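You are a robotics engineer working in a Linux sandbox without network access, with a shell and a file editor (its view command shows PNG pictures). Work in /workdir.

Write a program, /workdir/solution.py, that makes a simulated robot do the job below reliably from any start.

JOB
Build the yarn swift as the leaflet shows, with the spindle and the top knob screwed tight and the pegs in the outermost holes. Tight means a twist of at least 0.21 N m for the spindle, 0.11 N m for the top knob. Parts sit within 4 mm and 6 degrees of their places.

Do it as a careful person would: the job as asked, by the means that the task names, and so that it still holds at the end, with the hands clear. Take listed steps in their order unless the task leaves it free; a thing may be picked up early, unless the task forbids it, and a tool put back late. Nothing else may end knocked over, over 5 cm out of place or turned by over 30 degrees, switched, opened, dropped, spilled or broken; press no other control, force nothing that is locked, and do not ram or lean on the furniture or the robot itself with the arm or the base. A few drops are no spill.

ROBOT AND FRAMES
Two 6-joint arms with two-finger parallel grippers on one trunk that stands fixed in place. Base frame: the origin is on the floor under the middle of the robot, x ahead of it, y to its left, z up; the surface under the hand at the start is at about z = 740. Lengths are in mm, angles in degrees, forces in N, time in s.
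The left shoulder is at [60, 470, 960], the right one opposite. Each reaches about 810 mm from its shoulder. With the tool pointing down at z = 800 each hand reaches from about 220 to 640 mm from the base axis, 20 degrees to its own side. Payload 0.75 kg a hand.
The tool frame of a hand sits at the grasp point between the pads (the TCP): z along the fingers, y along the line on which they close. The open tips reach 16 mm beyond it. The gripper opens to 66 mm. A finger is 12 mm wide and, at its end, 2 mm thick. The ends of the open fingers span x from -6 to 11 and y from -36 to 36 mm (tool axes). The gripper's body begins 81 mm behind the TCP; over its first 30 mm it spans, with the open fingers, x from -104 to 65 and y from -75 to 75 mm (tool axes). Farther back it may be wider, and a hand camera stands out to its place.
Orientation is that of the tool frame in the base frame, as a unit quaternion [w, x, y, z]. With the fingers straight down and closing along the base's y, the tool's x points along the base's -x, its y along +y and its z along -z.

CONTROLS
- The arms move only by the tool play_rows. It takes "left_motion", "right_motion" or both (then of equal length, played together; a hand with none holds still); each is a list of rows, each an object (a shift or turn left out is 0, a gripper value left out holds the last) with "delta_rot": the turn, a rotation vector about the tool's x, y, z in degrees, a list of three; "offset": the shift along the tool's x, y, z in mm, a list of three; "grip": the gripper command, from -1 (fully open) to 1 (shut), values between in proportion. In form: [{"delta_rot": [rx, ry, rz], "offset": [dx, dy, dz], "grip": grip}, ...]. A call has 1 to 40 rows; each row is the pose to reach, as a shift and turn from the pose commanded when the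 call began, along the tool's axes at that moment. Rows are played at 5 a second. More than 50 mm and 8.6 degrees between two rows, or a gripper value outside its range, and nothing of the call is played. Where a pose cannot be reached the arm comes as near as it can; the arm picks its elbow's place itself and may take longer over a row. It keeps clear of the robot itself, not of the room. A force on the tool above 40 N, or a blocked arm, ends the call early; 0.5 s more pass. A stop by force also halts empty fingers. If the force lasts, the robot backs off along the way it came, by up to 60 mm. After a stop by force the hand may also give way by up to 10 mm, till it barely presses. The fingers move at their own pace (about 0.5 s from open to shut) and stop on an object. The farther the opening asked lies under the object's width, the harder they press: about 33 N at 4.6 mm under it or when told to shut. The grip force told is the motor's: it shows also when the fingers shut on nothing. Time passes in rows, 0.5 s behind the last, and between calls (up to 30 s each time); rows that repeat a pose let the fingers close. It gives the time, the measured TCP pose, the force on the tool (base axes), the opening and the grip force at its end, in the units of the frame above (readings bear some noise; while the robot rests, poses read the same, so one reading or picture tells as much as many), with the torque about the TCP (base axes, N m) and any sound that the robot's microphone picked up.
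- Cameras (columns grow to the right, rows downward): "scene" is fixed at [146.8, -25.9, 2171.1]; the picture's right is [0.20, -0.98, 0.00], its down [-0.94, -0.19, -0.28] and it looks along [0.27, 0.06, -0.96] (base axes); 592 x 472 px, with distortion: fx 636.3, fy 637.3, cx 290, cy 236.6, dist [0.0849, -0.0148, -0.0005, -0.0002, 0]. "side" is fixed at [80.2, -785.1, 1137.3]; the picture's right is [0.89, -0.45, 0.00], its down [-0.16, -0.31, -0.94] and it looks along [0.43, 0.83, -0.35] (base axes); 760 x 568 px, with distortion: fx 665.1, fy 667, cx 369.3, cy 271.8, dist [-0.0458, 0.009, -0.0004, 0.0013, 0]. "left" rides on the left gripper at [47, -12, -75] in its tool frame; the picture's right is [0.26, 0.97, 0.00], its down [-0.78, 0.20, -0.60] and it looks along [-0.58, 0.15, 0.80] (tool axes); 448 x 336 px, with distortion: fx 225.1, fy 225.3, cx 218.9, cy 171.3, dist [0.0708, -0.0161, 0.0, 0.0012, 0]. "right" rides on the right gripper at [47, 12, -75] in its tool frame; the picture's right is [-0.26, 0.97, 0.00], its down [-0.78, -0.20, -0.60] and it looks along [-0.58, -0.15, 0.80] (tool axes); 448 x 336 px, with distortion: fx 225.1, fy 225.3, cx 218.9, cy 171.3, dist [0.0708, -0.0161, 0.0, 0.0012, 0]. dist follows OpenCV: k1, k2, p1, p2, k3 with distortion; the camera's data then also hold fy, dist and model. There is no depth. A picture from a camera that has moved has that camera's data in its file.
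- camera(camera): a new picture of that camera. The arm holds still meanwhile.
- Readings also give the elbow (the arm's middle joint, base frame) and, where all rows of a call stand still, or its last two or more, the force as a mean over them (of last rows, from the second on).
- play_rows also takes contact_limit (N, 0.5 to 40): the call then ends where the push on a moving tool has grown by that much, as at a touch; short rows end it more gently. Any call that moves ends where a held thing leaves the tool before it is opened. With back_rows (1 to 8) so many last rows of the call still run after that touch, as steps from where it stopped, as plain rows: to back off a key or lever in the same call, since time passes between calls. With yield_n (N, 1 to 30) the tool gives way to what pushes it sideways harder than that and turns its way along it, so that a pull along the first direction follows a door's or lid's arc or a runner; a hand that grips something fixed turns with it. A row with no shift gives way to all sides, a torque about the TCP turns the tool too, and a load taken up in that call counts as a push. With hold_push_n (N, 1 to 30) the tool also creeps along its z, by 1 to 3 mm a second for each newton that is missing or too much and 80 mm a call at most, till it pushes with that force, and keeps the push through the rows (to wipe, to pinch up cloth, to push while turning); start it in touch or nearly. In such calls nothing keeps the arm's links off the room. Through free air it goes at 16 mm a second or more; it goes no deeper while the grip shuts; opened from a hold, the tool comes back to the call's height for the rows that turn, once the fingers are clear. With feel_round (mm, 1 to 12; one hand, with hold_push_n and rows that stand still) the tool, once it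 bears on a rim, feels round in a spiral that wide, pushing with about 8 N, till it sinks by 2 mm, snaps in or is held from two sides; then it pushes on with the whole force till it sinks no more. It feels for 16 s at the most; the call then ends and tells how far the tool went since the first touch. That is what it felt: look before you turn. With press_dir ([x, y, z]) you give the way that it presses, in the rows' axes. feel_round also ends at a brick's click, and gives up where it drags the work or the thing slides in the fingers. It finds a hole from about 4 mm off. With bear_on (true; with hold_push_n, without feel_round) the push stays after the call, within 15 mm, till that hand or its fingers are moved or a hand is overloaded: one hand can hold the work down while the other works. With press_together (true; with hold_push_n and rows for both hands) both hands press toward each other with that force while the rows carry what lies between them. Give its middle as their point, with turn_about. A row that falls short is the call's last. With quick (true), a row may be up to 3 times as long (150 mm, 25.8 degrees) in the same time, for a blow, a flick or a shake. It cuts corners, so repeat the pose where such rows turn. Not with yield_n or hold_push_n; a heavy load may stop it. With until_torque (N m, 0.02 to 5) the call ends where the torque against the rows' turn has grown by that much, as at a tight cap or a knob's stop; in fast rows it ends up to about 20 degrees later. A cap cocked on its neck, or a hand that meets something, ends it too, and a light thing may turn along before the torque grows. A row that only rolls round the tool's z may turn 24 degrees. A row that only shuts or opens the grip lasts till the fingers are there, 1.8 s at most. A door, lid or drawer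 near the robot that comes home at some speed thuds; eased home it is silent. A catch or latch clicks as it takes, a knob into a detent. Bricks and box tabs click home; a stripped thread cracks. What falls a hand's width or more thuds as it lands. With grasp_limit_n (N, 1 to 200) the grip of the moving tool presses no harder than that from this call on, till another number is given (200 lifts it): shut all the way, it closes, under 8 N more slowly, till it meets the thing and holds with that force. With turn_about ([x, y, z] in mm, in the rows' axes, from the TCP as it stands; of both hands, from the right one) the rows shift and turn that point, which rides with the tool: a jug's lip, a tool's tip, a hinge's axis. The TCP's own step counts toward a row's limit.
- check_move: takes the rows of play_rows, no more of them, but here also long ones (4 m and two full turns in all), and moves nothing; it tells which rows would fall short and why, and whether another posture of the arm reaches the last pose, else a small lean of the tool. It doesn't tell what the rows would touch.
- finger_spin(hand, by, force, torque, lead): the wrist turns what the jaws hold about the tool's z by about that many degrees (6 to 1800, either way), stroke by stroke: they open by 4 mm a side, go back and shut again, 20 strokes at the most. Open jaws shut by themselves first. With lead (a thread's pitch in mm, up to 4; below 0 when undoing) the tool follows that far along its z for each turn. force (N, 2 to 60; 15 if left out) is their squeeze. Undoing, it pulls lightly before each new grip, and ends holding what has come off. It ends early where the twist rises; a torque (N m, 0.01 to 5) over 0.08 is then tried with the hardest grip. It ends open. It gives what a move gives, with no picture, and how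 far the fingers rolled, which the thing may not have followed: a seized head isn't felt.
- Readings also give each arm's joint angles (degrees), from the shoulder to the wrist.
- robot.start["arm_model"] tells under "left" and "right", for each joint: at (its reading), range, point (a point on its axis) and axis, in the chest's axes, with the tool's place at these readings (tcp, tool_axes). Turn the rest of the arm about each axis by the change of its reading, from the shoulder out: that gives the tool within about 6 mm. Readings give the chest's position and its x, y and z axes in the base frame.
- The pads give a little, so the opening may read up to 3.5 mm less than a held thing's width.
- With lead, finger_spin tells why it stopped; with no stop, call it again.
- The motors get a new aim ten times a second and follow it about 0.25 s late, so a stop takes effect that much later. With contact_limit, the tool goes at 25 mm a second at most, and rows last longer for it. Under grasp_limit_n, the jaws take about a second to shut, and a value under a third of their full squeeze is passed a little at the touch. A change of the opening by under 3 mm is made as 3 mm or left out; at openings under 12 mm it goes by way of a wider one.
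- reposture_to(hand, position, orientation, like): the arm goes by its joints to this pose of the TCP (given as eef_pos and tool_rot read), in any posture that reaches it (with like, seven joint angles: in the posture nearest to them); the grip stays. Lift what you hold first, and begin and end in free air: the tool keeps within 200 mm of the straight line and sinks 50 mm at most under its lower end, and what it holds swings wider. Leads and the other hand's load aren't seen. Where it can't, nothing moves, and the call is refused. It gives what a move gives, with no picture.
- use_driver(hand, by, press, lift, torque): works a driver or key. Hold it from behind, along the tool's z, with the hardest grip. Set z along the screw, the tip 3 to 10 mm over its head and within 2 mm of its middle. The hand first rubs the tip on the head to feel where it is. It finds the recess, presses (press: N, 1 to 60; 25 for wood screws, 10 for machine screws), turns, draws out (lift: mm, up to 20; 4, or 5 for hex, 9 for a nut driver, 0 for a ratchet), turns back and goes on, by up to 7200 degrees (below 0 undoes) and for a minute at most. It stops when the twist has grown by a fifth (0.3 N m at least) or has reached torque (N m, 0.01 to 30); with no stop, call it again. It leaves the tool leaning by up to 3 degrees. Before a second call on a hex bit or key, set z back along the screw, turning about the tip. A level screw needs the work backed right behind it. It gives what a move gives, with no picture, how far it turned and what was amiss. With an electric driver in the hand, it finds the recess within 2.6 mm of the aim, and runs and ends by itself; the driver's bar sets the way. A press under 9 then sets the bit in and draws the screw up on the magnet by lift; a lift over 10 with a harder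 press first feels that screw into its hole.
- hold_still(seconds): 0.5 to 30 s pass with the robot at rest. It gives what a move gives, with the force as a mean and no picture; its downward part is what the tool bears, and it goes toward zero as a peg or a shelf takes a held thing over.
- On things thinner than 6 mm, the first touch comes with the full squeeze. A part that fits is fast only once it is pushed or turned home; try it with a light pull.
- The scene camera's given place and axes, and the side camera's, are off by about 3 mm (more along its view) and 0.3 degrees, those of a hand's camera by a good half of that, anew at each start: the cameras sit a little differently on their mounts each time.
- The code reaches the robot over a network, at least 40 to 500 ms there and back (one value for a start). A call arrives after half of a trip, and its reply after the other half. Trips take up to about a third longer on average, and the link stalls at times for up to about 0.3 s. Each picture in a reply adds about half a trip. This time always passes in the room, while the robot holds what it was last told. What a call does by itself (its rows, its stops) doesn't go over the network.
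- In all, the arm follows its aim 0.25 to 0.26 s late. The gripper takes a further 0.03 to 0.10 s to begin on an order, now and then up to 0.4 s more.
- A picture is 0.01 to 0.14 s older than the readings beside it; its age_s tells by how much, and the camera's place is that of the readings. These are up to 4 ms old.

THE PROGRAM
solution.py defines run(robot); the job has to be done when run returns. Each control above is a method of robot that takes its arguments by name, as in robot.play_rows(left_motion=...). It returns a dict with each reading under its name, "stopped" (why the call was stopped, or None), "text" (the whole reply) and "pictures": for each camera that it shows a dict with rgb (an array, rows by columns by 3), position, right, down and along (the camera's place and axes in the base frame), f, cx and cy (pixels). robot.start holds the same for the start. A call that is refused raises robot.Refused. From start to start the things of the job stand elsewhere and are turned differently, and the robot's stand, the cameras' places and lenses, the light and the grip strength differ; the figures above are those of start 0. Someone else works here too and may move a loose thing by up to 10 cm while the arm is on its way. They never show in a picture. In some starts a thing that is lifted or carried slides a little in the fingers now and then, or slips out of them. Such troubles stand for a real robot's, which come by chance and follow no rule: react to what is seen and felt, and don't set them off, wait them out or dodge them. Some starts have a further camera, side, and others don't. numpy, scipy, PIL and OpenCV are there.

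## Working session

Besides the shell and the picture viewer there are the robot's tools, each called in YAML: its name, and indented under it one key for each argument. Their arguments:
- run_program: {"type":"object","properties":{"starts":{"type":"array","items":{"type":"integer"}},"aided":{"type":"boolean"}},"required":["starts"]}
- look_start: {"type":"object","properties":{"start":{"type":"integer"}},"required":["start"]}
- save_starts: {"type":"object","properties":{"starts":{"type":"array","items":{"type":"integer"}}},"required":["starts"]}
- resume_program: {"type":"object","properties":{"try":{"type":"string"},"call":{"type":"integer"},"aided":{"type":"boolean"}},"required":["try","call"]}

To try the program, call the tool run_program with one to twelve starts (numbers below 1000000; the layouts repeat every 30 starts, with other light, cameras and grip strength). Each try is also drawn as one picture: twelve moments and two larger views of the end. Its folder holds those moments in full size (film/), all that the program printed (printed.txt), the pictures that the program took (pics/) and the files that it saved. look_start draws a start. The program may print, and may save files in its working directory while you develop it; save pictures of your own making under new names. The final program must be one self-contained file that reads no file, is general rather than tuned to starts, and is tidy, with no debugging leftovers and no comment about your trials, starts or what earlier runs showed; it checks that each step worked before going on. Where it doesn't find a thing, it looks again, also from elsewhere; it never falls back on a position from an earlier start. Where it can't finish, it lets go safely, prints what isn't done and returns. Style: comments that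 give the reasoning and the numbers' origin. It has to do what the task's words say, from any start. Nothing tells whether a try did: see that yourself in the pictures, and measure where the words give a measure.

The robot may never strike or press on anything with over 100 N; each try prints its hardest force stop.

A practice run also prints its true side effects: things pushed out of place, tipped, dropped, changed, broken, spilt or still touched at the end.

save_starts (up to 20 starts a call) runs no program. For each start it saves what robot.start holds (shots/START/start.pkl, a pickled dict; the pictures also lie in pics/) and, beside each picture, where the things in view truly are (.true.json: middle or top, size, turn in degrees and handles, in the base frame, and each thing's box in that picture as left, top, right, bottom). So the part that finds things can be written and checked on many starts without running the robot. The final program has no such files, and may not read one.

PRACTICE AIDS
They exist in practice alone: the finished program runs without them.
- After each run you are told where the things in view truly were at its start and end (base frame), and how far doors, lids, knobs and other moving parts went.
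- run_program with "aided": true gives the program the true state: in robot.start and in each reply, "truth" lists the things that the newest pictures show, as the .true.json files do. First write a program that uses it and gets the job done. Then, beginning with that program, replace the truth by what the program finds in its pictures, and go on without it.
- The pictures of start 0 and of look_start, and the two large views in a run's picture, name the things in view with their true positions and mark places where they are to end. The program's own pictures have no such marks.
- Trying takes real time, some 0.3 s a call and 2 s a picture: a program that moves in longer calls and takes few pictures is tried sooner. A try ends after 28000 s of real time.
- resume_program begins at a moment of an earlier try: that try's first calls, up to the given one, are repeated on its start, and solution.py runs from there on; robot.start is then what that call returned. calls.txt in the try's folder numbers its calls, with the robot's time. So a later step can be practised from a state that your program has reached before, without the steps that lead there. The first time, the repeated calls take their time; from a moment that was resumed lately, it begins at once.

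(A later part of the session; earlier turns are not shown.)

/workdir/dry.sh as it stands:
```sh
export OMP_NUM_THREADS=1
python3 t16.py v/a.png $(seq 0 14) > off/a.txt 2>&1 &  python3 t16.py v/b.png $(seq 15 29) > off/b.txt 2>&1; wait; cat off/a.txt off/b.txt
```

```bash
cd /workdir && cat src/j_job.py; cat dev_log.py; cat build.py; cat t16.py; cat sumlog.sh seg.sh resume.sh
```

```text
# ---------------------------------------------------------------- the job

# For each part: what it goes on, the height of its seat there, and how far above that it first touches.
# The spindle and the knob come to rest on the start of their threads.
SEATS = {"foot bar": ("base bar", 0, 12), "spindle": ("base bar", 11.5, 12), "spacer": ("base bar", 46, 65),
         "dark arm": ("base bar", 74, 37), "light arm": ("dark arm", 0, 28), "knob": ("base bar", 107.7, 3.3)}
WASHER_SEATS = (("base bar", 66, 45), ("base bar", 92, 19))
# For each thread: the height at which it is home, the twist that the job asks for (N m) and the push that
# keeps the swift from turning along (N).
THREADS = {"spindle": (5.3, 0.21, 14), "knob": (101, 0.11, 9)}
# The floor that the cross needs, with 12 mm to spare, and room for the hand round the spindle.
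BASE_FLOOR = [box((-137, 137), (-34, 34), (0, 60), TABLE, False)]
SITE_FLOOR = BASE_FLOOR + [box((-34, 34), (-137, 137), (0, 60), TABLE, False), cylinder(170, 0, 60, TABLE, 0, False)]
SWEEP = [cylinder(404, 70, 96, TABLE, 0, False), cylinder(384, 70, 200, TABLE, 0, False)]    # of the arms and pegs


class Job(Fitter):
    """The leaflet's steps, and what is done when one goes wrong."""
    surveyed = sorted_out = False

    def loose(self):
        return [t for t in self.known() if not t.parent and not t.seated and t.kind in BITES]

    def site_cost(self, place, fixed):
        """How well the hands reach a swift at a place, and how freely its arms turn there."""
        spare = [np.minimum(q - JOINT_LOW, JOINT_HIGH - q)[:5].min() if q is not None else 0 for arm in self.arms
                 for q in [arm.solve(tool_pose(place + UP * z, heading(place - arm.shoulder))) for z in (40, 170)]]
        spare = np.reshape(spare, (2, 2)).min(1).max()
        if spare < 8:
            return np.inf
        room = Bodies([(solid, pose(place)) for solid in SWEEP]).gap(fixed, 40)
        # A hand reaches 570 mm from its shoulder pointing down, and farther the more it leans.
        lean = min(max(norm((self.part["peg block"].place - arm.shoulder)[:2]),
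                       norm((place - arm.shoulder)[:2]) - PEG_HOLES[-1], 570) - 570 for arm in self.arms)
        return max(0, 1 - spare / 25) + 3 * (1 - room / 40) ** 2 + (lean / 70) ** 2 if room > 8 else np.inf

    def choose_site(self):
        """The pose of the base bar at which the swift is best reached and the fewest parts are in its way."""
        loose = self.loose()
        fixed = self.standing(loose)
        places = np.array([(x, y, TABLE_Z) for x in np.arange(self.low[0], self.high[0], 10)
                           for y in np.arange(self.low[1], self.high[1], 10)])
        bodies = Bodies(fixed)
        cost = np.array([self.site_cost(place, bodies) for place in places])
        places, cost = places[cost < np.inf], cost[cost < np.inf]
        floor, floors = Floor(self, fixed), {t: Floor(self, t.items(), 300) for t in loose if t is not self.base}
        best = (np.inf, None)
        for yaw in range(0, 180 if len(places) else 0, 10):
            outlines = [footprint([(solid, spin(yaw))]) for solid in SITE_FLOOR]
            whole = np.vstack(outlines + [outlines[-1] * share for share in (0.3, 0.65)])
            room = floor.room(places, whole)
            total = cost + np.where(room > 5, np.maximum(0, 1 - room / 30), np.inf)
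            for thing, own in floors.items():
                room = own.room(places, outlines[0] if thing.kind == "foot bar" else whole)
                # Moving a part aside costs more the larger it is; a tight fit costs a little.
                total += (0.8 + thing.reach / 100) * np.where(room < 12, 1, 0.3 * np.maximum(0, 1 - room / 40))
            best = min(best, (total.min(), pose(places[total.argmin()]) @ spin(yaw)), key=first)
        if best[0] == np.inf:
            raise Trouble("there is no room for the swift")
        LOG("site", best[0], best[1][:3, 3], heading(best[1][:, 0]))
        return best[1]

    def hemmed_in(self, thing, site):
        """Whether the finished swift, however its arms are turned, would keep the hands from a part."""
        column = [(cylinder(32, 0, 126, TABLE, 0, False), site)]
        for turn in range(0, 90, 15) if thing in (self.washers[1], self.part["knob"]) else (None,):
            arms = [item for kind, k in (("dark arm", 0), ("light arm", 90)) if turn is not None
                    for item in self.part[kind].items(raised(site, 74) @ spin(turn + k))]
            if Stance(self, thing, thing.pose, besides=column + arms).ease() < 2:
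                return False
        return True

    def clear(self, site, floor, but):
        """Move aside the parts that lie on some of the site's floor, or that the swift would hem in."""
        self.reserved = [(solid, site) for solid in SITE_FLOOR]
        needed, sweep = Bodies([(solid, site) for solid in floor]), [(SWEEP[0], site)]
        for thing in self.loose():
            in_the_way = Bodies(thing.items()).gap(needed, 7) < 7
            if thing is not but and (in_the_way or (thing.reach < 30 and self.hemmed_in(thing, site))):
                start, goal = self.resting_stance(thing), self.goal(thing, raised(site, 130), 0)
                late = thing in (self.washers[1], self.part["knob"])
                stance = (late and self.relay(start, goal, 4 + start.ease(), sweep) or self.relay(start, goal)
                          or self.relay(start, start))
                if stance:
                    self.shift(start, stance)
                elif in_the_way:
                    raise Trouble("there is no room to put the %s aside" % thing.kind)

    def goal(self, thing, at, entry):
        # The knob is given its first turn as it is held, so the hand has to stand straight over it.
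        drop = LAST_DROP.get(thing.kind, 0)
        return Stance(self, thing, raised(at, drop), entry + 28 - drop, True, 1 if thing.kind == "knob" else MOST_LEAN)

    def lay_base(self):
        site = self.choose_site()
        self.washers.sort(key=lambda washer: norm(washer.place - site[:3, 3]))     # the nearer one is used first
        self.clear(site, BASE_FLOOR, self.base)
        self.reserved = []
        self.set_down(*self.fetch(Stance(self, self.base, site)))
        self.base.seated = True

    def seats(self, thing):
        """The seats that a part may take: what each is on, its pose there and the height of the first touch."""
        if thing.kind == "peg":
            holes = [(bar, pose([side * PEG_HOLES[-1], 0, 18 - PEG_DEPTH]), PEG_DEPTH)
                     for bar in self.upper_cross() for side in (-1, 1)]
            return [hole for hole in holes if all(norm(peg.place - (hole[0].pose @ hole[1])[:3, 3]) > 20
                                                  for peg in self.pegs if peg.seated)]
        carrier, height, entry = SEATS.get(thing.kind) or WASHER_SEATS[self.washers.index(thing)]
        turns = range(0, 180, 15) if thing is self.dark else (90 * (thing.kind in BARS),)
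        return [(self.part[carrier], raised(spin(turn), height), entry) for turn in turns]

    def best_seat(self, thing, limit):
        """The cost of the seat to which a part is most easily brought, its stance, carrier and entry."""
        start, best = self.resting_stance(thing), (limit, None, None, None)
        # A part that lies under one of the swift's arms can't be lifted.
        overhead = Bodies([item for bar in self.upper_cross() if bar is not thing for item in bar.items()])
        room = Bodies(thing.items(raised(thing.pose, 74))).gap(overhead, 25) if self.dark.seated and not thing.parent else 25
        for carrier, seat, entry in self.seats(thing) if room > 8 else []:
            goal = self.goal(thing, carrier.pose @ seat, entry)
            # Right over the base bar, the dark arm shows badly.
            price = 1 - room / 25 + (thing is self.dark and abs(seat[0, 0]) > 0.9)
            best = min(best, (price + start.effort(goal, best[0] - price), goal, carrier, entry), key=first)
        return best

    def present(self, thing):
        """Turn the swift's arms if that makes a part easier to take up or to put in."""
        state, options = self.dark.state, []
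        for angle in sorted(range(-135, 136, 15), key=abs):
            price, least = bool(angle) + abs(angle) / 300, min(options, key=first, default=(np.inf,))[0]
            if price < least:
                self.dark.state = state @ spin(angle)
                options.append((price + self.best_seat(thing, least - price)[0], angle))
        self.dark.state = state
        cost, angle = min(options, key=first)
        LOG("present", thing.kind, cost, angle, options[0][0])
        if angle:
            self.swing(angle)

    def put_on(self, thing):
        if thing.root is self.base and self.recheck(thing):
            return
        if thing.kind == "foot bar":
            self.clear(self.base.pose, SITE_FLOOR, thing)
        self.reserved = [(solid, self.base.pose) for solid in SITE_FLOOR]
        if self.dark.seated:
            self.present(thing)
        _, goal, carrier, entry = self.best_seat(thing, np.inf)
        if not goal:
            raise Trouble("no hand can take the %s to its place" % thing.kind)
        self.mount(goal, carrier, entry)

    def to_do(self):
        """The leaflet's steps that are not yet done, in its order: each part, and whether it only needs screwing."""
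        part = self.part
        order = [self.base, part["foot bar"], part["spindle"], part["spacer"], self.washers[0],
                 self.dark, part["light arm"], self.washers[1], part["knob"], *self.pegs]
        return [(t, t.seated) for t in order if not t.seated or (t.kind in THREADS and not t.tight)]

    def advance(self):
        """Look the table over and do the first step that is not done."""
        for arm in self.arms:
            if arm.held:
                self.let_go(arm)
        if not self.surveyed:
            self.survey()
            self.surveyed = True
        self.review()
        for thing in self.things:
            if not thing.known and not thing.parent and thing.kind != "spindle block":
                self.seek(thing)
        if not self.sorted_out:
            self.tell_apart()
            self.sorted_out = True
        for thing, screwing in self.to_do()[:1]:
            SAVE(self, "%s_%d" % (thing.kind.replace(" ", "") + "_screw" * screwing, _DEV["calls"]))  # DEV
            if screwing:
                self.screw(thing, *THREADS[thing.kind])
            elif thing is self.base:
                self.lay_base()
            else:
                self.put_on(thing)

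    def let_go(self, arm):
        """Whatever the hand was at: put back what it holds, open it and draw it clear."""
        thing = arm.held
        if thing and not self.between_jaws(arm):
            # It may have fallen back to where it came from; if not, the next look will tell.
            arm.held, (parent, state) = None, arm.origin
            if parent is self.part["peg block"]:
                thing.attach(parent, parent.pose @ state, [0.4, 0.4, 0.1, 0.5, 0.5, 0])
            else:
                self.lose(thing)
        if arm.held:
            self.draw_off(arm)
            self.put_back(arm)
        elif not arm.parked:
            self.press(arm, 0)
            self.set_jaws(arm, min(FULL_OPENING, max(arm.opening + 8, 30)))
            if arm.place[2] < TABLE_Z + 220:
                self.withdraw(arm, backed(arm.pose, 50 if lean(arm.pose) > 10 else 90))

    def recover(self):
        for arm in self.arms:
            for _ in range(3):
                try:
                    self.let_go(arm)
                    break
                except Trouble as trouble:
                    LOG("RECOVER", trouble)
                    if not arm.held:
                        break

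    def work(self):
        """Do the steps; one that goes wrong is begun again after a new look. Returns what stopped the work."""
        failures = collections.Counter()
        while self.to_do():
            step = self.to_do()[0]
            try:
                self.advance()
            except Trouble as trouble:
                LOG("TROUBLE", step[0].kind, trouble)
                self.recover()
                failures[step] += 1
                if failures[step] == 6:
                    return trouble
        return None


def run(robot):
    job = Job(robot)
    trouble = job.work()
    for arm in job.arms:
        with contextlib.suppress(Trouble):
            job.park(arm)
    if trouble:
        steps = ["%s the %s" % ("tighten" if screwing else "fit", thing.kind) for thing, screwing in job.to_do()]
        print("Stopped because %s. Not done: %s." % (trouble, ", ".join(steps)))
    else:
        print("The swift is built.")
import pickle as _pickle, os as _os, time as _time, traceback as _tb
np.set_printoptions(precision=2, suppress=True, linewidth=220)
_DEV = {"n": 0, "clock": 0, "dir": ".", "calls": 0}


def LOG(*a):
    with open(_DEV["dir"] + "/log.txt", "a") as f:
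        print("[%d %.0f]" % (_DEV["calls"], _DEV["clock"]), *[round(x, 2) if isinstance(x, float) else x for x in a], file=f)


def SHOW(view, things, screens, scale=1.4):
    im = ((view.rgb[..., ::-1] / 255.) ** .75 * 255).astype(np.uint8)
    im = cv2.resize(im, None, fx=scale, fy=scale, interpolation=cv2.INTER_CUBIC)
    if things:
        o = Outline(view, things, screens)
        if len(o.owner):
            e, w = o.measure(view, 3)
            for p, r, w in zip(o.pixels, e, w):
                cv2.circle(im, tuple(np.round(((p + .5) * scale - .5) * 16).astype(int)), 12,
                           (0, 255, 0) if abs(r) < 1.3 and w > .3 else (0, 0, 255) if w > .3 else (255, 0, 255), -1, cv2.LINE_AA, 4)
    cv2.imwrite(_DEV["dir"] + "/fit%03d_%d.jpg" % (_DEV["calls"], _DEV["n"]), im)
    _DEV["n"] += 1


class Recorder:
    def __init__(self, robot):
        self._r, self.start, self.Refused = robot, robot.start, robot.Refused
        self._f = open("calls.pkl", "wb")
        _pickle.dump(robot.start, self._f)

    def __getattr__(self, name):
        def f(**kw):
            r = getattr(self._r, name)(**kw)
            _DEV["calls"] += 1
            _DEV["n"] = 0
            _DEV["clock"] = r.get("clock", _DEV["clock"])
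            _pickle.dump((name, kw, r), self._f)
            self._f.flush()
            if r.get("stopped"):
                LOG("STOPPED", name, r["stopped"])
            return r
        return f


def SAVE(c, name):
    r, c.robot = c.robot, None
    _pickle.dump(_flat(c), open(_DEV["dir"] + "/state_%s.pkl" % name, "wb"))
    c.robot = r
    LOG("SAVED", name, "after call", _DEV["calls"])


def _flat(c):
    import io

    class P(_pickle.Pickler):
        def persistent_id(self, o):
            if isinstance(o, type) and globals().get(o.__name__) is o:
                return o.__name__

        def reducer_override(self, o):
            if isinstance(o, Grip):
                return Grip, tuple(o)
            if not isinstance(o, type) and globals().get(type(o).__name__) is type(o) and type(o).__name__ != "Rotation":
                return object.__new__, (type(o),), o.__dict__
            return NotImplemented
    f = io.BytesIO()
    P(f).dump((_DEV["calls"], c.__dict__))
    return f.getvalue()


def LOAD(robot, path, cls):
    import io

    class U(_pickle.Unpickler):
        def persistent_load(self, name):
            return globals()[name]
    c = object.__new__(cls)
    _DEV["calls"], d = U(io.BytesIO(_pickle.load(open(path, "rb")))).load()
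    c.__dict__.update(d)
    c.robot = robot
    return c


_run = run


def run(robot):
    t = _time.process_time()
    try:
        _run(robot if type(robot).__name__ == "Replay" else Recorder(robot))
    except Exception:
        LOG(_tb.format_exc())
        print(_tb.format_exc()[-600:])
    LOG("cpu", _time.process_time() - t)
import glob,sys
def text(dev=()):
    return ''.join(open(f).read() for f in sorted(glob.glob('/workdir/src/[a-z]_*.py'))).rstrip()+'\n'+''.join('\n\n'+open('/workdir/'+d).read() for d in dev)
if __name__=='__main__':
    open('/workdir/solution.py','w').write(text(sys.argv[1:])); open('/workdir/lib.py','w').write(text(sys.argv[1:]))
"""Offline: play the plan with parts that teleport."""
from t15 import *
import sys,time
class Dry(Job):
    def pick(s,stance,key):
        a=key[0]; t=stance.thing; s.log.append('%s:%s%d'%(t.kind,a.side[0],lean(stance.hold(key)[1]@stance.grip(key).tool))+"*"*bool(stance.grip(key).cost>0)+"!"*bool(stance.hold(key)[0]>2.5))
        a.held=t; t.seated=False
    def set_down(s,arm,goal,parent=None):
        t=arm.held; t.attach(None,goal,np.zeros(6)); arm.held=None; s.log[-1]+='>(%d,%d)'%tuple(goal[:2,3])
    def mount(s,goal,parent,entry):
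        arm,T=s.fetch(goal); t=arm.held; arm.held=None; t.attach(parent,T,np.zeros(6)); t.seated=True
    def screw(s,t,seat,*a):
        t.state[2,3]=seat; t.tight=True
        arm=min(s.arms,key=lambda a:norm((t.place-a.shoulder)[:2]))
        for h in (0,100 if t.kind=='spindle' else 45): s.over_axis(arm,t,h,0)
    def reach_for(s,*a): raise StopIteration
    def swing(s,angle):
        try: Job.swing(s,angle)
        except StopIteration: pass
        s.dark.state=s.dark.state@spin(angle); s.log.append('swing%d'%angle)
    def review(s): pass
def dry(i):
    c=Dry(R(i)); view=View(c.robot.start['pictures']['scene'],c.cameras['scene']); c.measure_table(view)
    for p in c.pegs: p.parent=c.part['peg block']
    for k,T in truth(i):
        t=next((t for t in c.things if t.kind==k and not t.known),None)
        if t and k!='peg': c.suppose(t,T)
    if not c.part['peg block'].known: c.find(view,c.part['peg block'],ATTITUDES['peg block'])
    if not c.part['spindle block'].known: c.suppose(c.part['spindle block'],pose([468,490,740]))
    c.find_leaflets(view); c.leaflets=[l for l in c.leaflets if l[1][0,3]>450]; c.find_clutter(view)
    for a in c.arms:
        o=np.sign(a.shoulder[1]); a.joints=a.solve(tool_pose(a.shoulder+[210,o*170,110],o*39))
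    c.surveyed=c.sorted_out=True; c.log=[]; lib.SAVE=lambda *a:None
    return c
if __name__=='__main__':
    ims=[]
    for i in map(int,sys.argv[2:]):
        c=dry(i); t=time.time(); err=''
        try:
            while c.to_do(): c.advance()
        except Trouble as e: err='FAIL '+str(e)
        print(i,'%.0fs'%(time.time()-t),' '.join(c.log).replace(' bar','').replace(' arm',''),err,flush=True)
        ims.append(draw(c,c.reserved,str(i)+' '+err))
    sheet(ims,sys.argv[1])
#!/bin/bash
# the steps and troubles of some runs
for d in "$@"; do echo "== $d"; grep -a 'TROUBLE\|RETRY\|RECOVER\|STOPPED\|Error\|felt\|tight at\|cpu\|SAVED' $d/log.txt | grep -av 'torque grew\|it sank' | sed 's/ after call.*//; s/; the commanded.*//; s/STOPPED play_rows stopped in//' | awk '{ if ($3=="SAVED") {printf "%s ", $4} else {printf "\n  %s\n", substr($0,1,150)} }' | grep -v '^$'; done
#!/bin/bash
# log lines of a run between two calls, without the explain lines (only the first of each call)
awk -F'[][ ]' -v a=$2 -v b=$3 '$2>=a && $2<=b { if ($0 ~ /explain/) { if (last!=$2) print; last=$2 } else print }' runs/$1/log.txt | sed 's/; the commanded.*//; s/STOPPED play_rows stopped in//' | cut -c1-${4:-150}
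#!/bin/bash
# usage: resume.sh statefile [extra dev files]  -> builds a solution.py that goes on from that state
cat > /workdir/dev_resume.py <<EOF
def _run(robot):
    job = LOAD(robot, "/workdir/$1", Job)
    globals().get("EXPERIMENT", lambda j: print(j.work(), [(t.kind, s) for t, s in j.to_do()]))(job)
    for arm in job.arms:
        if not arm.held:
            job.park(arm)
EOF
shift
python3 /workdir/build.py dev_log.py dev_resume.py "$@"
```

```bash
cd /workdir && python3 build.py dev_log.py && bash dry.sh 2>&1 | cut -c1-330
```

```text
0 15s washer:l0>(495,275) base:l28*>(495,130) foot:l12 spindle:l33*!>(675,282) spindle:l49*! spacer:l12 washer:l0 dark:r12>(465,-40) dark:l24 swing-30 light:l0 washer:r12>(315,-25) washer:l0 knob:l0 swing15 peg:r12 swing-60 peg:r12 swing-90 peg:r12 swing-90 peg:r12 
1 18s spacer:l0>(510,285) knob:l24>(225,-60) base:l16*>(465,135) foot:l12 spindle:l24*>(495,356) spindle:l45 spacer:l0 washer:l0 dark:r24>(330,-60) dark:l12 swing-45 light:l0 washer:r0>(330,-30) washer:l0 knob:l0 swing-15 peg:r12 swing45 peg:r12 swing75 peg:r12 swing105 peg:r12 
2 7s base:r0>(335,-40) base:l12>(460,210) spacer:l0>(575,365) foot:l0 spindle:l52! spacer:l0 washer:l0 dark:r0>(365,5) dark:l0 FAIL no hand can take the light arm to its place
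3 13s base:l0>(440,195) foot:l0 spindle:l49*! spacer:l12 washer:l12 dark:r0>(300,-80) dark:l12 swing45 light:l0 washer:r24>(390,-5) washer:l12 knob:l0 peg:r12 swing-75 peg:r12 swing-90 peg:r12 swing-90 peg:r12 
4 11s knob:l24>(605,455) base:l19*>(445,60) foot:l0 spindle:l52! spacer:l0 washer:l12 dark:r24 light:l0 washer:r0>(305,5) washer:l0 knob:l0 peg:r0 swing-60 peg:r0 swing-90 peg:r0 swing-90 peg:r0 
5 12s washer:l24>(625,485) washer:l0>(520,365) spacer:l0>(595,365) knob:l0>(415,575) base:l0>(460,225) foot:l0 spindle:l52! spacer:l0 washer:l0 dark:l12 swing-15 light:l0 washer:l0 knob:l0 peg:r24 swing-75 peg:r24 swing-90 peg:r23 peg:l34 
6 15s washer:l0>(480,250) base:l16*>(450,115) foot:l12 spindle:l0>(555,257) spindle:l52! spacer:l12 washer:l0 dark:l24 swing-30 light:l0 swing-45 washer:r12>(285,-5) washer:l0 knob:l0 peg:r0 swing75 peg:r0 swing90 peg:r0 swing90 peg:r0 
7 13s washer:l24>(600,340) base:l0>(400,125) light:l0>(240,385) foot:l0 spindle:l0>(450,408) spindle:l52! spacer:l0 washer:l0 dark:r0>(315,-125) dark:l24 swing45 light:l0 washer:l0 knob:l0 peg:r12 swing30 peg:r0 swing90 peg:r0 swing90 peg:r0 
8 15s base:l0>(455,285) foot:l12 spindle:l5*>(355,483) spindle:l45! spacer:l0 washer:l12 dark:r12>(430,-20) dark:l12 swing-30 light:l0 swing-30 washer:r34!>(295,145) washer:l0 swing-30 knob:l0 peg:l0 peg:l12 peg:l24 peg:l24 
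9 15s washer:l0>(320,120) base:l0>(415,240) foot:l0 spindle:l0>(515,428) spindle:l52! spacer:l0 washer:l0 dark:r16*>(290,-30) dark:l0 swing45 light:l16*>(530,510) light:l0 washer:l24 swing-45 knob:l24>(305,-15) knob:l0 peg:r24 swing45 peg:r24 swing105 peg:r24 swing75 peg:r24 
10 5s knob:l0>(510,380) base:l12>(405,105) washer:l0>(315,200) foot:l0 spindle:l39* spacer:l0 washer:l0 dark:r16*>(390,-85) dark:l34 FAIL no hand can take the light arm to its place
11 8s base:r24*>(465,70) foot:l0 spindle:l12>(616,315) spindle:l45! spacer:r12>(245,-45) spacer:l0 washer:r34 FAIL no hand can take the dark arm to its place
12 14s base:r19*>(620,-485) foot:l0>(375,-5) foot:r0 spindle:l0>(510,66) spindle:r45 spacer:l12>(345,-35) spacer:r0 washer:r0 dark:r0 light:l0>(330,-20) light:r0 swing-30 washer:r33 knob:l12>(345,-20) knob:r0 peg:r0 peg:r0 swing60 peg:r0 swing90 peg:r0 
13 14s base:l12>(450,80) foot:l0 spindle:l43*! spacer:l0 washer:r12>(345,-70) washer:l12 dark:l34*>(615,170) dark:l16*>(525,305) dark:l0 light:l0 washer:r0>(270,35) washer:l0 swing-15 knob:l24>(540,260) knob:l0 peg:r0 swing-30 peg:r0 swing-90 peg:r0 swing-90 peg:r0 
14 22s base:l12>(420,60) foot:l12 spindle:l33 spacer:l0 washer:r24 dark:r24 light:l0 washer:r24 swing-15 knob:l12>(540,280) knob:l0 peg:r0 swing30 peg:r0 swing90 peg:r0 swing90 peg:r0 
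15 16s spindle:l0>(645,271) knob:l34>(630,440) base:r37*>(470,120) foot:l0 spindle:l45 spacer:l0 washer:l34 dark:r0>(345,-130) dark:l24 swing60 light:l0 washer:r0>(270,35) washer:l0 knob:l0 peg:r0 swing60 peg:r12 swing120 peg:r0 swing60 peg:r12 
16 12s base:l24>(455,115) foot:l0 spindle:l49*! spacer:l24 washer:l0 dark:l24 swing-30 light:l0 washer:r24>(280,-45) washer:l0 knob:l0 peg:r12 swing-45 peg:r0 swing-90 peg:r0 swing-90 peg:r0 
17 11s base:l0>(415,125) foot:l0 spindle:l0>(545,306) spindle:l52! spacer:l0 washer:r0>(335,-20) washer:l0 dark:r16*>(440,-50) dark:l24 light:l16*>(455,415) light:l0 washer:l0 knob:l0 peg:r0 swing-60 peg:r0 swing-90 peg:r0 swing-90 peg:r0 
18 15s base:r24>(360,-70) base:l16*>(480,205) spacer:l12>(585,305) foot:l0 spindle:l52! spacer:l0 washer:l12 dark:l12 light:l0 swing-30 washer:l0 swing-30 knob:l0 swing-15 peg:r24 swing60 peg:r24 swing90 peg:r24 swing90 peg:r24 
19 15s washer:r34>(280,-25) base:r28*>(445,110) washer:l24>(565,245) foot:l0 spindle:l37 spacer:l0 washer:l0 dark:r0>(430,-100) dark:l34 swing-15 light:l0 swing-30 washer:l0 knob:l0 peg:r12 swing45 peg:r0 swing90 peg:r0 swing90 peg:r0 
20 13s washer:l0>(405,60) spacer:l45!>(630,435) base:l24>(500,215) foot:l0 spindle:l37! spacer:l0 washer:l0 dark:r12>(315,-75) dark:l12 swing15 light:l0 washer:r24>(345,75) washer:l0 knob:l0 peg:l12 peg:l24 swing-45 peg:r24 swing-90 peg:r24 
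21 15s spindle:l0>(616,309) base:l24>(475,120) foot:l0 spindle:l52! spacer:l0 washer:l0 dark:r0>(425,-65) dark:l24 swing45 light:l0 washer:r0>(260,-20) washer:l0 swing-30 knob:l0 peg:r12 swing-30 peg:r12 swing-90 peg:r12 swing-90 peg:r12 
22 8s base:l19*>(500,55) base:l12>(510,135) foot:l0 FAIL no hand can take the spindle to its place
23 10s base:l12>(415,70) foot:l0 spindle:l49*! spacer:l0 washer:r24 dark:r16*>(245,-40) dark:l0 swing-30 light:l0 washer:l0 knob:l0 peg:r0 peg:r12 swing-90 peg:r0 swing-90 peg:r0 
24 12s washer:r44!>(325,-35) spacer:l12>(385,250) base:l12>(515,145) foot:l12 spindle:l45! spacer:l0 washer:l0 dark:r0>(385,-35) dark:l12 light:l0 washer:l12 knob:l0 peg:r12 swing-90 peg:r12 swing-90 peg:r12 swing-90 peg:r12 
25 11s spacer:l0>(395,230) base:l0>(420,90) foot:l0 spindle:l37 spacer:l0 washer:l12 dark:r16*>(275,-100) dark:l12 swing-30 light:l16*>(245,110) light:l0 washer:l24 knob:l0 peg:r12 peg:r12 swing-105 peg:r0 swing-90 peg:r0 
26 5s knob:l12>(570,395) base:l12>(450,105) foot:l0 spindle:l52! spacer:l12 washer:r34 FAIL no hand can take the dark arm to its place
27 17s spacer:l0>(565,345) base:l0>(470,245) foot:l0 spindle:l12>(513,44) spindle:l45 spacer:l0 washer:l24 dark:l24 swing-15 light:l0 washer:r24>(415,45) washer:l0 swing-45 knob:l0 peg:l34 swing45 peg:r33 swing105 peg:r24 swing90 peg:r24 
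28 18s spindle:l0>(359,338) spacer:l0>(450,320) base:r19*>(465,5) base:l12>(480,190) foot:l12 spindle:l45! spacer:l0 washer:l12 dark:r0>(345,-10) dark:l0 swing45 light:l0 washer:l12 swing-15 knob:l0 peg:r24 swing-45 peg:r24 swing-90 peg:r24 swing-90 peg:r24 
29 22s washer:l12>(310,40) spacer:l0>(565,355) base:l19*>(445,125) foot:l0 spindle:l37 spacer:l0 washer:l0 dark:r0>(310,-95) dark:l12 swing-30 light:l0 washer:r0>(325,-35) washer:l0 swing30 knob:r24>(310,70) knob:l0 peg:r0 swing-75 peg:r0 swing-105 peg:r0 swing-75 peg:r0 
```

```bash
cd /workdir && cat t15.py t17.py; for i in 2 10; do python3 t17.py $i 2>&1 | tail -12 | cut -c1-200; done
```

```text
"""Offline: survey from the start picture (arms not parked), keep the table, leaflets, clutter; parts from truth."""
from devtools import *
import lib, os
lib._DEV['dir']='/workdir/off'; os.makedirs('off',exist_ok=True)
class R:
    Refused=RuntimeError
    def __init__(s,i): s.start=start(i)
def cell(i,cls=Table):
    c=cls(R(i)); view=View(c.robot.start['pictures']['scene'],c.cameras['scene'])
    c.measure_table(view)
    for k,T in sorted(truth(i),key=lambda a:a[0]=='peg'):
        if k=='peg': continue
        t=next((t for t in c.things if t.kind==k and not t.known),None)
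        if t: c.put(t,T,1)
    c.find_leaflets(view); c.find_clutter(view)
    for a in c.arms:
        o=np.sign(a.shoulder[1]); a.joints=a.solve(tool_pose(a.shoulder+[210,o*170,110],o*39))
    return c,view
COL={TABLE:(150,150,150),DARK:(30,50,120),LIGHT:(130,200,230),WHITE:(255,255,255),BLACK:(0,0,0),BLUE:(200,80,30),BRASS:(0,160,200),STEEL:(200,200,200),HOLE:(0,0,0),ROBOT:(60,60,60)}
def px(p): return np.round(np.c_[(750-p[:,1])*.28,(1000-p[:,0])*.28]).astype(np.int32)
def draw(c,extra=(),label=''):
    im=np.full((260,420,3),90,np.uint8)
    cv2.fillConvexPoly(im,px(np.array([c.low,[c.low[0],c.high[1]],c.high,[c.high[0],c.low[1]]])),(110,150,110))
    for s,T in c.standing():
        cv2.fillConvexPoly(im,cv2.convexHull(px(apply(T,s.corners))),COL[s.material])
    for s,T in extra:
        cv2.polylines(im,[cv2.convexHull(px(apply(T,s.corners)))],True,(0,0,255),1)
    for a in c.arms: cv2.circle(im,tuple(px(a.shoulder[None])[0]),int(570*.28),(0,255,255),1)
    cv2.putText(im,label,(3,14),0,.5,(0,255,255),1)
    return im
def sheet(ims,path,cols=4):
    while len(ims)%cols: ims.append(ims[0]*0)
    cv2.imwrite(path,np.vstack([np.hstack(ims[i:i+cols]) for i in range(0,len(ims),cols)]))
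if __name__=='__main__':
    ims=[]
    for i in range(30):
        c,v=cell(i); ims.append(draw(c,label=str(i)+' '+' '.join(t.kind for t in c.things if not t.known)))
    sheet(ims[:16],'v/a.png'); sheet(ims[16:],'v/b.png')
from t16 import *
def why(st):
    out=[]
    for a in st.cell.arms:
        best=(-99,)
        for k in st.bounds:
            if k[0] is not a: continue
            G=st.grip(k); g=G.tool
            for T in st.copies:
                if lean(T@g)>=MOST_LEAN: continue
                qs=[a.solve(x) for x in (T@g,raised(T@g,st.rise),backed(T@g,60))]
                if any(q is None for q in qs): continue
                sp=np.minimum(qs-JOINT_LOW,JOINT_HIGH-qs).min(0)
                room=min(st.cell.room(a,q,G.opening,[],st.obstacles,12,False) for q in qs)
                best=max(best,(round(float(min(sp.min(),room)),1),'j%d'%sp.argmin(),round(sp.min()),'room',round(room),'lean',round(lean(T@g))))
        out.append((a.side[0],round(norm((st.at[:3,3]-a.shoulder)[:2])),best))
    return out
for i in map(int,sys.argv[1:]):
    c=dry(i)
    try:
        while c.to_do(): c.advance()
    except Trouble as e:
        t=c.to_do()[0][0]; st=c.resting_stance(t)
        print(i,t.kind,t.centre[:2].round(),round(heading(t.pose[:,2] if t.kind=='spindle' else t.pose[:,0])),'start',round(st.link(st)[0],1),why(st))
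2 light arm [207. 187.] -89 start inf [('l', 319, (-4.5, 'j5', 28, 'room', -4, 'lean', 16)), ('r', 673, (-22.8, 'j1', 12, 'room', -23, 'lean', 24))]
10 light arm [219. 261.] -96 start inf [('l', 263, (-1.5, 'j2', 16, 'room', -1, 'lean', 29)), ('r', 748, (-29.2, 'j1', -2, 'room', -29, 'lean', 34))]
```

run_program:
  starts: [14,0,19,13,5,9]

```text
start 14: the program ran to its end; ended at 1298 s after 581 calls; force stops 0; side effects: none; picture: runs/032_start14/film.png
truly, at the start (base frame, mm): swift base bar middle [447.0, 10.0, 752.0], turned 81.0 degrees; swift foot bar middle [362.0, 363.0, 752.0], turned 93.0 degrees; spacer middle [544.0, 177.0, 750.0], turned -22.0 degrees; thick washer middle [368.0, -287.0, 744.0], turned 44.0 degrees; swift arm middle [271.0, -216.0, 749.0], turned -88.0 degrees; swift arm middle [270.0, 250.0, 749.0], turned -97.0 degrees; thick washer middle [532.0, -76.0, 744.0], turned 16.0 degrees; yarn peg middle [550.0, -234.0, 807.0], turned -120.0 degrees; yarn peg middle [526.0, -275.0, 807.0], turned -120.0 degrees; yarn peg middle [502.0, -317.0, 807.0], turned -120.0 degrees; yarn peg middle [478.0, -358.0, 807.0], turned -120.0 degrees; spindle middle [454.0, 194.0, 755.0], turned -7.0 degrees; top knob middle [555.0, 340.0, 752.0], turned -82.0 degrees; peg block middle [514.0, -296.0, 755.0], turned -120.0 degrees
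truly, at the end (base frame, mm): swift base bar middle [412.0, 67.0, 752.0], turned -152.0 degrees; swift foot bar middle [412.0, 67.0, 752.0], turned -62.0 degrees; spacer middle [412.0, 67.0, 796.0], turned -4.0 degrees; thick washer middle [412.0, 67.0, 836.0], turned -19.0 degrees; swift arm middle [412.0, 67.0, 823.0], turned -80.0 degrees; swift arm middle [412.0, 67.0, 823.0], turned -171.0 degrees; thick washer middle [412.0, 67.0, 810.0], turned -136.0 degrees; yarn peg middle [443.0, -111.0, 876.0], turned -110.0 degrees; yarn peg middle [234.0, 38.0, 876.0], turned 157.0 degrees; yarn peg middle [591.0, 96.0, 876.0], turned 133.0 degrees; yarn peg middle [381.0, 245.0, 876.0], turned 111.0 degrees; spindle middle [412.0, 67.0, 798.0], turned 27.0 degrees; top knob middle [412.0, 67.0, 853.0], turned -118.0 degrees; cork brake ring middle [328.0, -680.0, 744.0], turned -90.0 degrees; yarn guide post middle [458.0, -690.0, 808.0], turned -90.0 degrees; cork brake ring middle [358.0, -600.0, 744.0], turned -90.0 degrees
The swift is built.

start 0: the program ran to its end; ended at 698 s after 308 calls; force stops 0; side effects: ys spacer is still touched; picture: runs/032_start0/film.png
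truly, at the start (base frame, mm): swift base bar middle [537.0, -28.0, 752.0], turned -5.0 degrees; swift foot bar middle [411.0, 321.0, 752.0], turned -95.0 degrees; spacer middle [605.0, 277.0, 750.0], turned -145.0 degrees; thick washer middle [575.0, -128.0, 744.0], turned -133.0 degrees; swift arm middle [320.0, -199.0, 749.0], turned -97.0 degrees; swift arm middle [315.0, 267.0, 749.0], turned -92.0 degrees; thick washer middle [477.0, 124.0, 744.0], turned 101.0 degrees; yarn peg middle [486.0, -227.0, 807.0], turned -100.0 degrees; yarn peg middle [478.0, -274.0, 807.0], turned -100.0 degrees; yarn peg middle [470.0, -321.0, 807.0], turned -100.0 degrees; yarn peg middle [462.0, -369.0, 807.0], turned -100.0 degrees; spindle middle [685.0, 126.0, 755.0], turned -85.0 degrees; top knob middle [514.0, 465.0, 752.0], turned -21.0 degrees; spindle block middle [518.0, 390.0, 754.0], turned -90.0 degrees; peg block middle [474.0, -298.0, 755.0], turned -100.0 degrees
truly, at the end (base frame, mm): swift base bar middle [503.0, 151.0, 752.0], turned 38.0 degrees; swift foot bar middle [504.0, 151.0, 752.0], turned -52.0 degrees; spacer middle [263.0, 631.0, 1062.0], turned -72.0 degrees; thick washer middle [575.0, -128.0, 744.0], turned -133.0 degrees; swift arm middle [320.0, -199.0, 749.0], turned -97.0 degrees; swift arm middle [315.0, 267.0, 749.0], turned -92.0 degrees; thick washer middle [498.0, 292.0, 744.0], turned 131.0 degrees; yarn peg middle [486.0, -227.0, 807.0], turned -100.0 degrees; yarn peg middle [478.0, -274.0, 807.0], turned -100.0 degrees; yarn peg middle [470.0, -321.0, 807.0], turned -100.0 degrees; yarn peg middle [462.0, -369.0, 807.0], turned -100.0 degrees; spindle middle [503.0, 151.0, 798.0], turned -139.0 degrees; top knob middle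 [514.0, 465.0, 752.0], turned -21.0 degrees; cork brake ring middle [378.0, -680.0, 744.0], turned -90.0 degrees; cork brake ring middle [408.0, -600.0, 744.0], turned -90.0 degrees; cork brake ring middle [378.0, -520.0, 744.0], turned -90.0 degrees
Stopped because there is nowhere to put the spacer down. Not done: fit the spacer, fit the washer, fit the dark arm, fit the light arm, fit the washer, fit the knob, fit the peg, fit the peg, fit the peg, fit the peg.

start 19: the program ran to its end; ended at 505 s after 252 calls; force stops 0; side effects: none; picture: runs/032_start19/film.png
truly, at the start (base frame, mm): swift base bar middle [532.0, -159.0, 752.0], turned -167.0 degrees; swift foot bar middle [351.0, 60.0, 752.0], turned 90.0 degrees; spacer middle [604.0, 319.0, 750.0], turned 8.0 degrees; thick washer middle [708.0, -254.0, 744.0], turned -89.0 degrees; swift arm middle [267.0, -265.0, 749.0], turned 96.0 degrees; swift arm middle [262.0, 204.0, 749.0], turned 82.0 degrees; thick washer middle [535.0, 29.0, 744.0], turned 12.0 degrees; yarn peg middle [424.0, -261.0, 807.0], turned -69.0 degrees; yarn peg middle [441.0, -306.0, 807.0], turned -69.0 degrees; yarn peg middle [459.0, -350.0, 807.0], turned -69.0 degrees; yarn peg middle [477.0, -395.0, 807.0], turned -69.0 degrees; spindle middle [509.0, 265.0, 755.0], turned -101.0 degrees; top knob middle [569.0, 181.0, 752.0], turned 23.0 degrees; peg block middle [450.0, -328.0, 755.0], turned -69.0 degrees; steel rod middle [536.0, -528.0, 836.0], turned -90.0 degrees; cork brake ring middle [328.0, -520.0, 744.0], turned -90.0 degrees
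truly, at the end (base frame, mm): swift base bar middle [438.0, 114.0, 752.0], turned -89.0 degrees; swift foot bar middle [353.0, 53.0, 752.0], turned -90.0 degrees; spacer middle [604.0, 319.0, 750.0], turned 8.0 degrees; thick washer middle [708.0, -254.0, 744.0], turned -89.0 degrees; swift arm middle [267.0, -265.0, 749.0], turned 96.0 degrees; swift arm middle [262.0, 204.0, 749.0], turned 82.0 degrees; thick washer middle [535.0, 29.0, 744.0], turned 12.0 degrees; yarn peg middle [424.0, -261.0, 807.0], turned -69.0 degrees; yarn peg middle [441.0, -306.0, 807.0], turned -69.0 degrees; yarn peg middle [459.0, -350.0, 807.0], turned -69.0 degrees; yarn peg middle [477.0, -395.0, 807.0], turned -69.0 degrees; spindle middle [509.0, 265.0, 755.0], turned -101.0 degrees; top knob middle [569.0, 181.0, 752.0], turned 23.0 degrees; cork brake ring middle [328.0, -680.0, 744.0], turned -90.0 degrees; cork brake ring middle [358.0, -600.0, 744.0], turned -90.0 degrees; yarn guide post middle [458.0, -690.0, 808.0], turned -90.0 degrees
Stopped because the foot bar or its place is not seen as expected. Not done: fit the foot bar, fit the spindle, fit the spacer, fit the washer, fit the dark arm, fit the light arm, fit the washer, fit the knob, fit the peg, fit the peg, fit the peg, fit the peg.

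start 13: the program ran to its end; ended at 834 s after 407 calls; force stops 0; side effects: ys washer0 is still touched; picture: runs/032_start13/film.png
truly, at the start (base frame, mm): swift base bar middle [498.0, 59.0, 752.0], turned -25.0 degrees; swift foot bar middle [346.0, 313.0, 752.0], turned -86.0 degrees; spacer middle [441.0, 314.0, 750.0], turned 158.0 degrees; thick washer middle [394.0, -110.0, 744.0], turned 86.0 degrees; swift arm middle [280.0, -220.0, 749.0], turned -90.0 degrees; swift arm middle [255.0, 199.0, 749.0], turned -88.0 degrees; thick washer middle [501.0, -103.0, 744.0], turned -140.0 degrees; yarn peg middle [345.0, -227.0, 807.0], turned -81.0 degrees; yarn peg middle [353.0, -275.0, 807.0], turned -81.0 degrees; yarn peg middle [361.0, -322.0, 807.0], turned -81.0 degrees; yarn peg middle [368.0, -369.0, 807.0], turned -81.0 degrees; spindle middle [445.0, 228.0, 755.0], turned 146.0 degrees; top knob middle [674.0, 275.0, 752.0], turned -27.0 degrees; peg block middle [357.0, -298.0, 755.0], turned -81.0 degrees; spindle block middle [468.0, 390.0, 754.0], turned -90.0 degrees; steel rod middle [536.0, -528.0, 836.0], turned -90.0 degrees
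truly, at the end (base frame, mm): swift base bar middle [448.0, 86.0, 752.0], turned 42.0 degrees; swift foot bar middle [448.0, 86.0, 752.0], turned -47.0 degrees; spacer middle [449.0, 85.0, 796.0], turned -174.0 degrees; thick washer middle [265.0, 637.0, 1053.0], turned 141.0 degrees; swift arm middle [449.0, 86.0, 823.0], turned -63.0 degrees; swift arm middle [449.0, 86.0, 823.0], turned 27.0 degrees; thick washer middle [449.0, 85.0, 810.0], turned -138.0 degrees; yarn peg middle [345.0, -227.0, 807.0], turned -81.0 degrees; yarn peg middle [353.0, -275.0, 807.0], turned -81.0 degrees; yarn peg middle [361.0, -322.0, 807.0], turned -81.0 degrees; yarn peg middle [368.0, -369.0, 807.0], turned -81.0 degrees; spindle middle [448.0, 86.0, 798.0], turned 128.0 degrees; top knob middle [674.0, 275.0, 752.0], turned -27.0 degrees; cork brake ring middle [328.0, -680.0, 744.0], turned -90.0 degrees; cork brake ring middle [358.0, -600.0, 744.0], turned -90.0 degrees; yarn guide post middle [458.0, -690.0, 808.0], turned -90.0 degrees
Stopped because there is nowhere to put the washer down. Not done: fit the washer, fit the knob, fit the peg, fit the peg, fit the peg, fit the peg.

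start 5: the program ran to its end; ended at 1231 s after 604 calls; force stops 0; side effects: none; picture: runs/032_start5/film.png
truly, at the start (base frame, mm): swift base bar middle [415.0, 65.0, 752.0], turned -97.0 degrees; swift foot bar middle [346.0, 442.0, 752.0], turned -82.0 degrees; spacer middle [490.0, 268.0, 750.0], turned -151.0 degrees; thick washer middle [609.0, 175.0, 744.0], turned 158.0 degrees; swift arm middle [285.0, -86.0, 749.0], turned -96.0 degrees; swift arm middle [244.0, 401.0, 749.0], turned 95.0 degrees; thick washer middle [428.0, 267.0, 744.0], turned 73.0 degrees; yarn peg middle [530.0, -8.0, 807.0], turned -96.0 degrees; yarn peg middle [525.0, -56.0, 807.0], turned -96.0 degrees; yarn peg middle [521.0, -104.0, 807.0], turned -96.0 degrees; yarn peg middle [516.0, -152.0, 807.0], turned -96.0 degrees; spindle middle [559.0, 569.0, 755.0], turned 93.0 degrees; top knob middle [505.0, 210.0, 752.0], turned 70.0 degrees; yarn guide post middle [458.0, -540.0, 808.0], turned -90.0 degrees; lazy kate base middle [451.0, -750.0, 761.0], turned -90.0 degrees; cork brake ring middle [328.0, -530.0, 744.0], turned -90.0 degrees
truly, at the end (base frame, mm): swift base bar middle [450.0, 227.0, 752.0], turned 19.0 degrees; swift foot bar middle [450.0, 227.0, 752.0], turned -70.0 degrees; spacer middle [451.0, 228.0, 796.0], turned -166.0 degrees; thick washer middle [451.0, 228.0, 836.0], turned 69.0 degrees; swift arm middle [450.0, 228.0, 823.0], turned -120.0 degrees; swift arm middle [450.0, 228.0, 823.0], turned 150.0 degrees; thick washer middle [450.0, 228.0, 810.0], turned -13.0 degrees; yarn peg middle [530.0, -9.0, 807.0], turned -96.0 degrees; yarn peg middle [525.0, -56.0, 807.0], turned -96.0 degrees; yarn peg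 middle [475.0, -83.0, 769.0], turned -176.0 degrees; yarn peg middle [294.0, 318.0, 875.0], turned -154.0 degrees; spindle middle [450.0, 227.0, 798.0], turned 3.0 degrees; top knob middle [450.0, 227.0, 853.0], turned 72.0 degrees; cork brake ring middle [328.0, -530.0, 744.0], turned -90.0 degrees; yarn guide post middle [458.0, -540.0, 808.0], turned -90.0 degrees; lazy kate base middle [451.0, -750.0, 761.0], turned -90.0 degrees
Stopped because no hand can take the peg to its place. Not done: fit the peg, fit the peg, fit the peg.

start 9: the program ran to its end; ended at 1217 s after 662 calls; force stops 0; side effects: none; picture: runs/032_start9/film.png
truly, at the start (base frame, mm): swift base bar middle [381.0, 17.0, 752.0], turned 75.0 degrees; swift foot bar middle [305.0, 308.0, 752.0], turned -96.0 degrees; spacer middle [478.0, 96.0, 750.0], turned 65.0 degrees; thick washer middle [503.0, 22.0, 744.0], turned 74.0 degrees; swift arm middle [226.0, -207.0, 749.0], turned -89.0 degrees; swift arm middle [219.0, 296.0, 749.0], turned -90.0 degrees; thick washer middle [396.0, 211.0, 744.0], turned 6.0 degrees; yarn peg middle [371.0, -221.0, 807.0], turned -65.0 degrees; yarn peg middle [392.0, -265.0, 807.0], turned -65.0 degrees; yarn peg middle [412.0, -308.0, 807.0], turned -65.0 degrees; yarn peg middle [432.0, -352.0, 807.0], turned -65.0 degrees; spindle middle [539.0, 157.0, 755.0], turned -4.0 degrees; top knob middle [566.0, 103.0, 752.0], turned 23.0 degrees; peg block middle [402.0, -287.0, 755.0], turned -65.0 degrees; spindle block middle [418.0, 440.0, 754.0], turned -90.0 degrees; leaflet middle [719.0, 138.0, 873.0], turned -93.0 degrees
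truly, at the end (base frame, mm): swift base bar middle [407.0, 247.0, 752.0], turned 89.0 degrees; swift foot bar middle [407.0, 247.0, 752.0], turned -1.0 degrees; spacer middle [407.0, 248.0, 796.0], turned 104.0 degrees; thick washer middle [407.0, 248.0, 836.0], turned 84.0 degrees; swift arm middle [407.0, 248.0, 823.0], turned -111.0 degrees; swift arm middle [407.0, 248.0, 823.0], turned -21.0 degrees; thick washer middle [407.0, 248.0, 810.0], turned -33.0 degrees; yarn peg middle [371.0, -226.0, 807.0], turned -69.0 degrees; yarn peg middle [388.0, -270.0, 807.0], turned -69.0 degrees; yarn peg middle [405.0, -316.0, 807.0], turned -69.0 degrees; yarn peg middle [428.0, -362.0, 807.0], turned -148.0 degrees; spindle middle [407.0, 247.0, 798.0], turned -150.0 degrees; top knob middle [407.0, 247.0, 853.0], turned -17.0 degrees; yarn guide post middle [408.0, -640.0, 808.0], turned -90.0 degrees; cork brake ring middle [278.0, -630.0, 744.0], turned -90.0 degrees; steel rod middle [486.0, -578.0, 836.0], turned -90.0 degrees
Stopped because the peg is not as it was. Not done: fit the peg, fit the peg, fit the peg, fit the peg.
```

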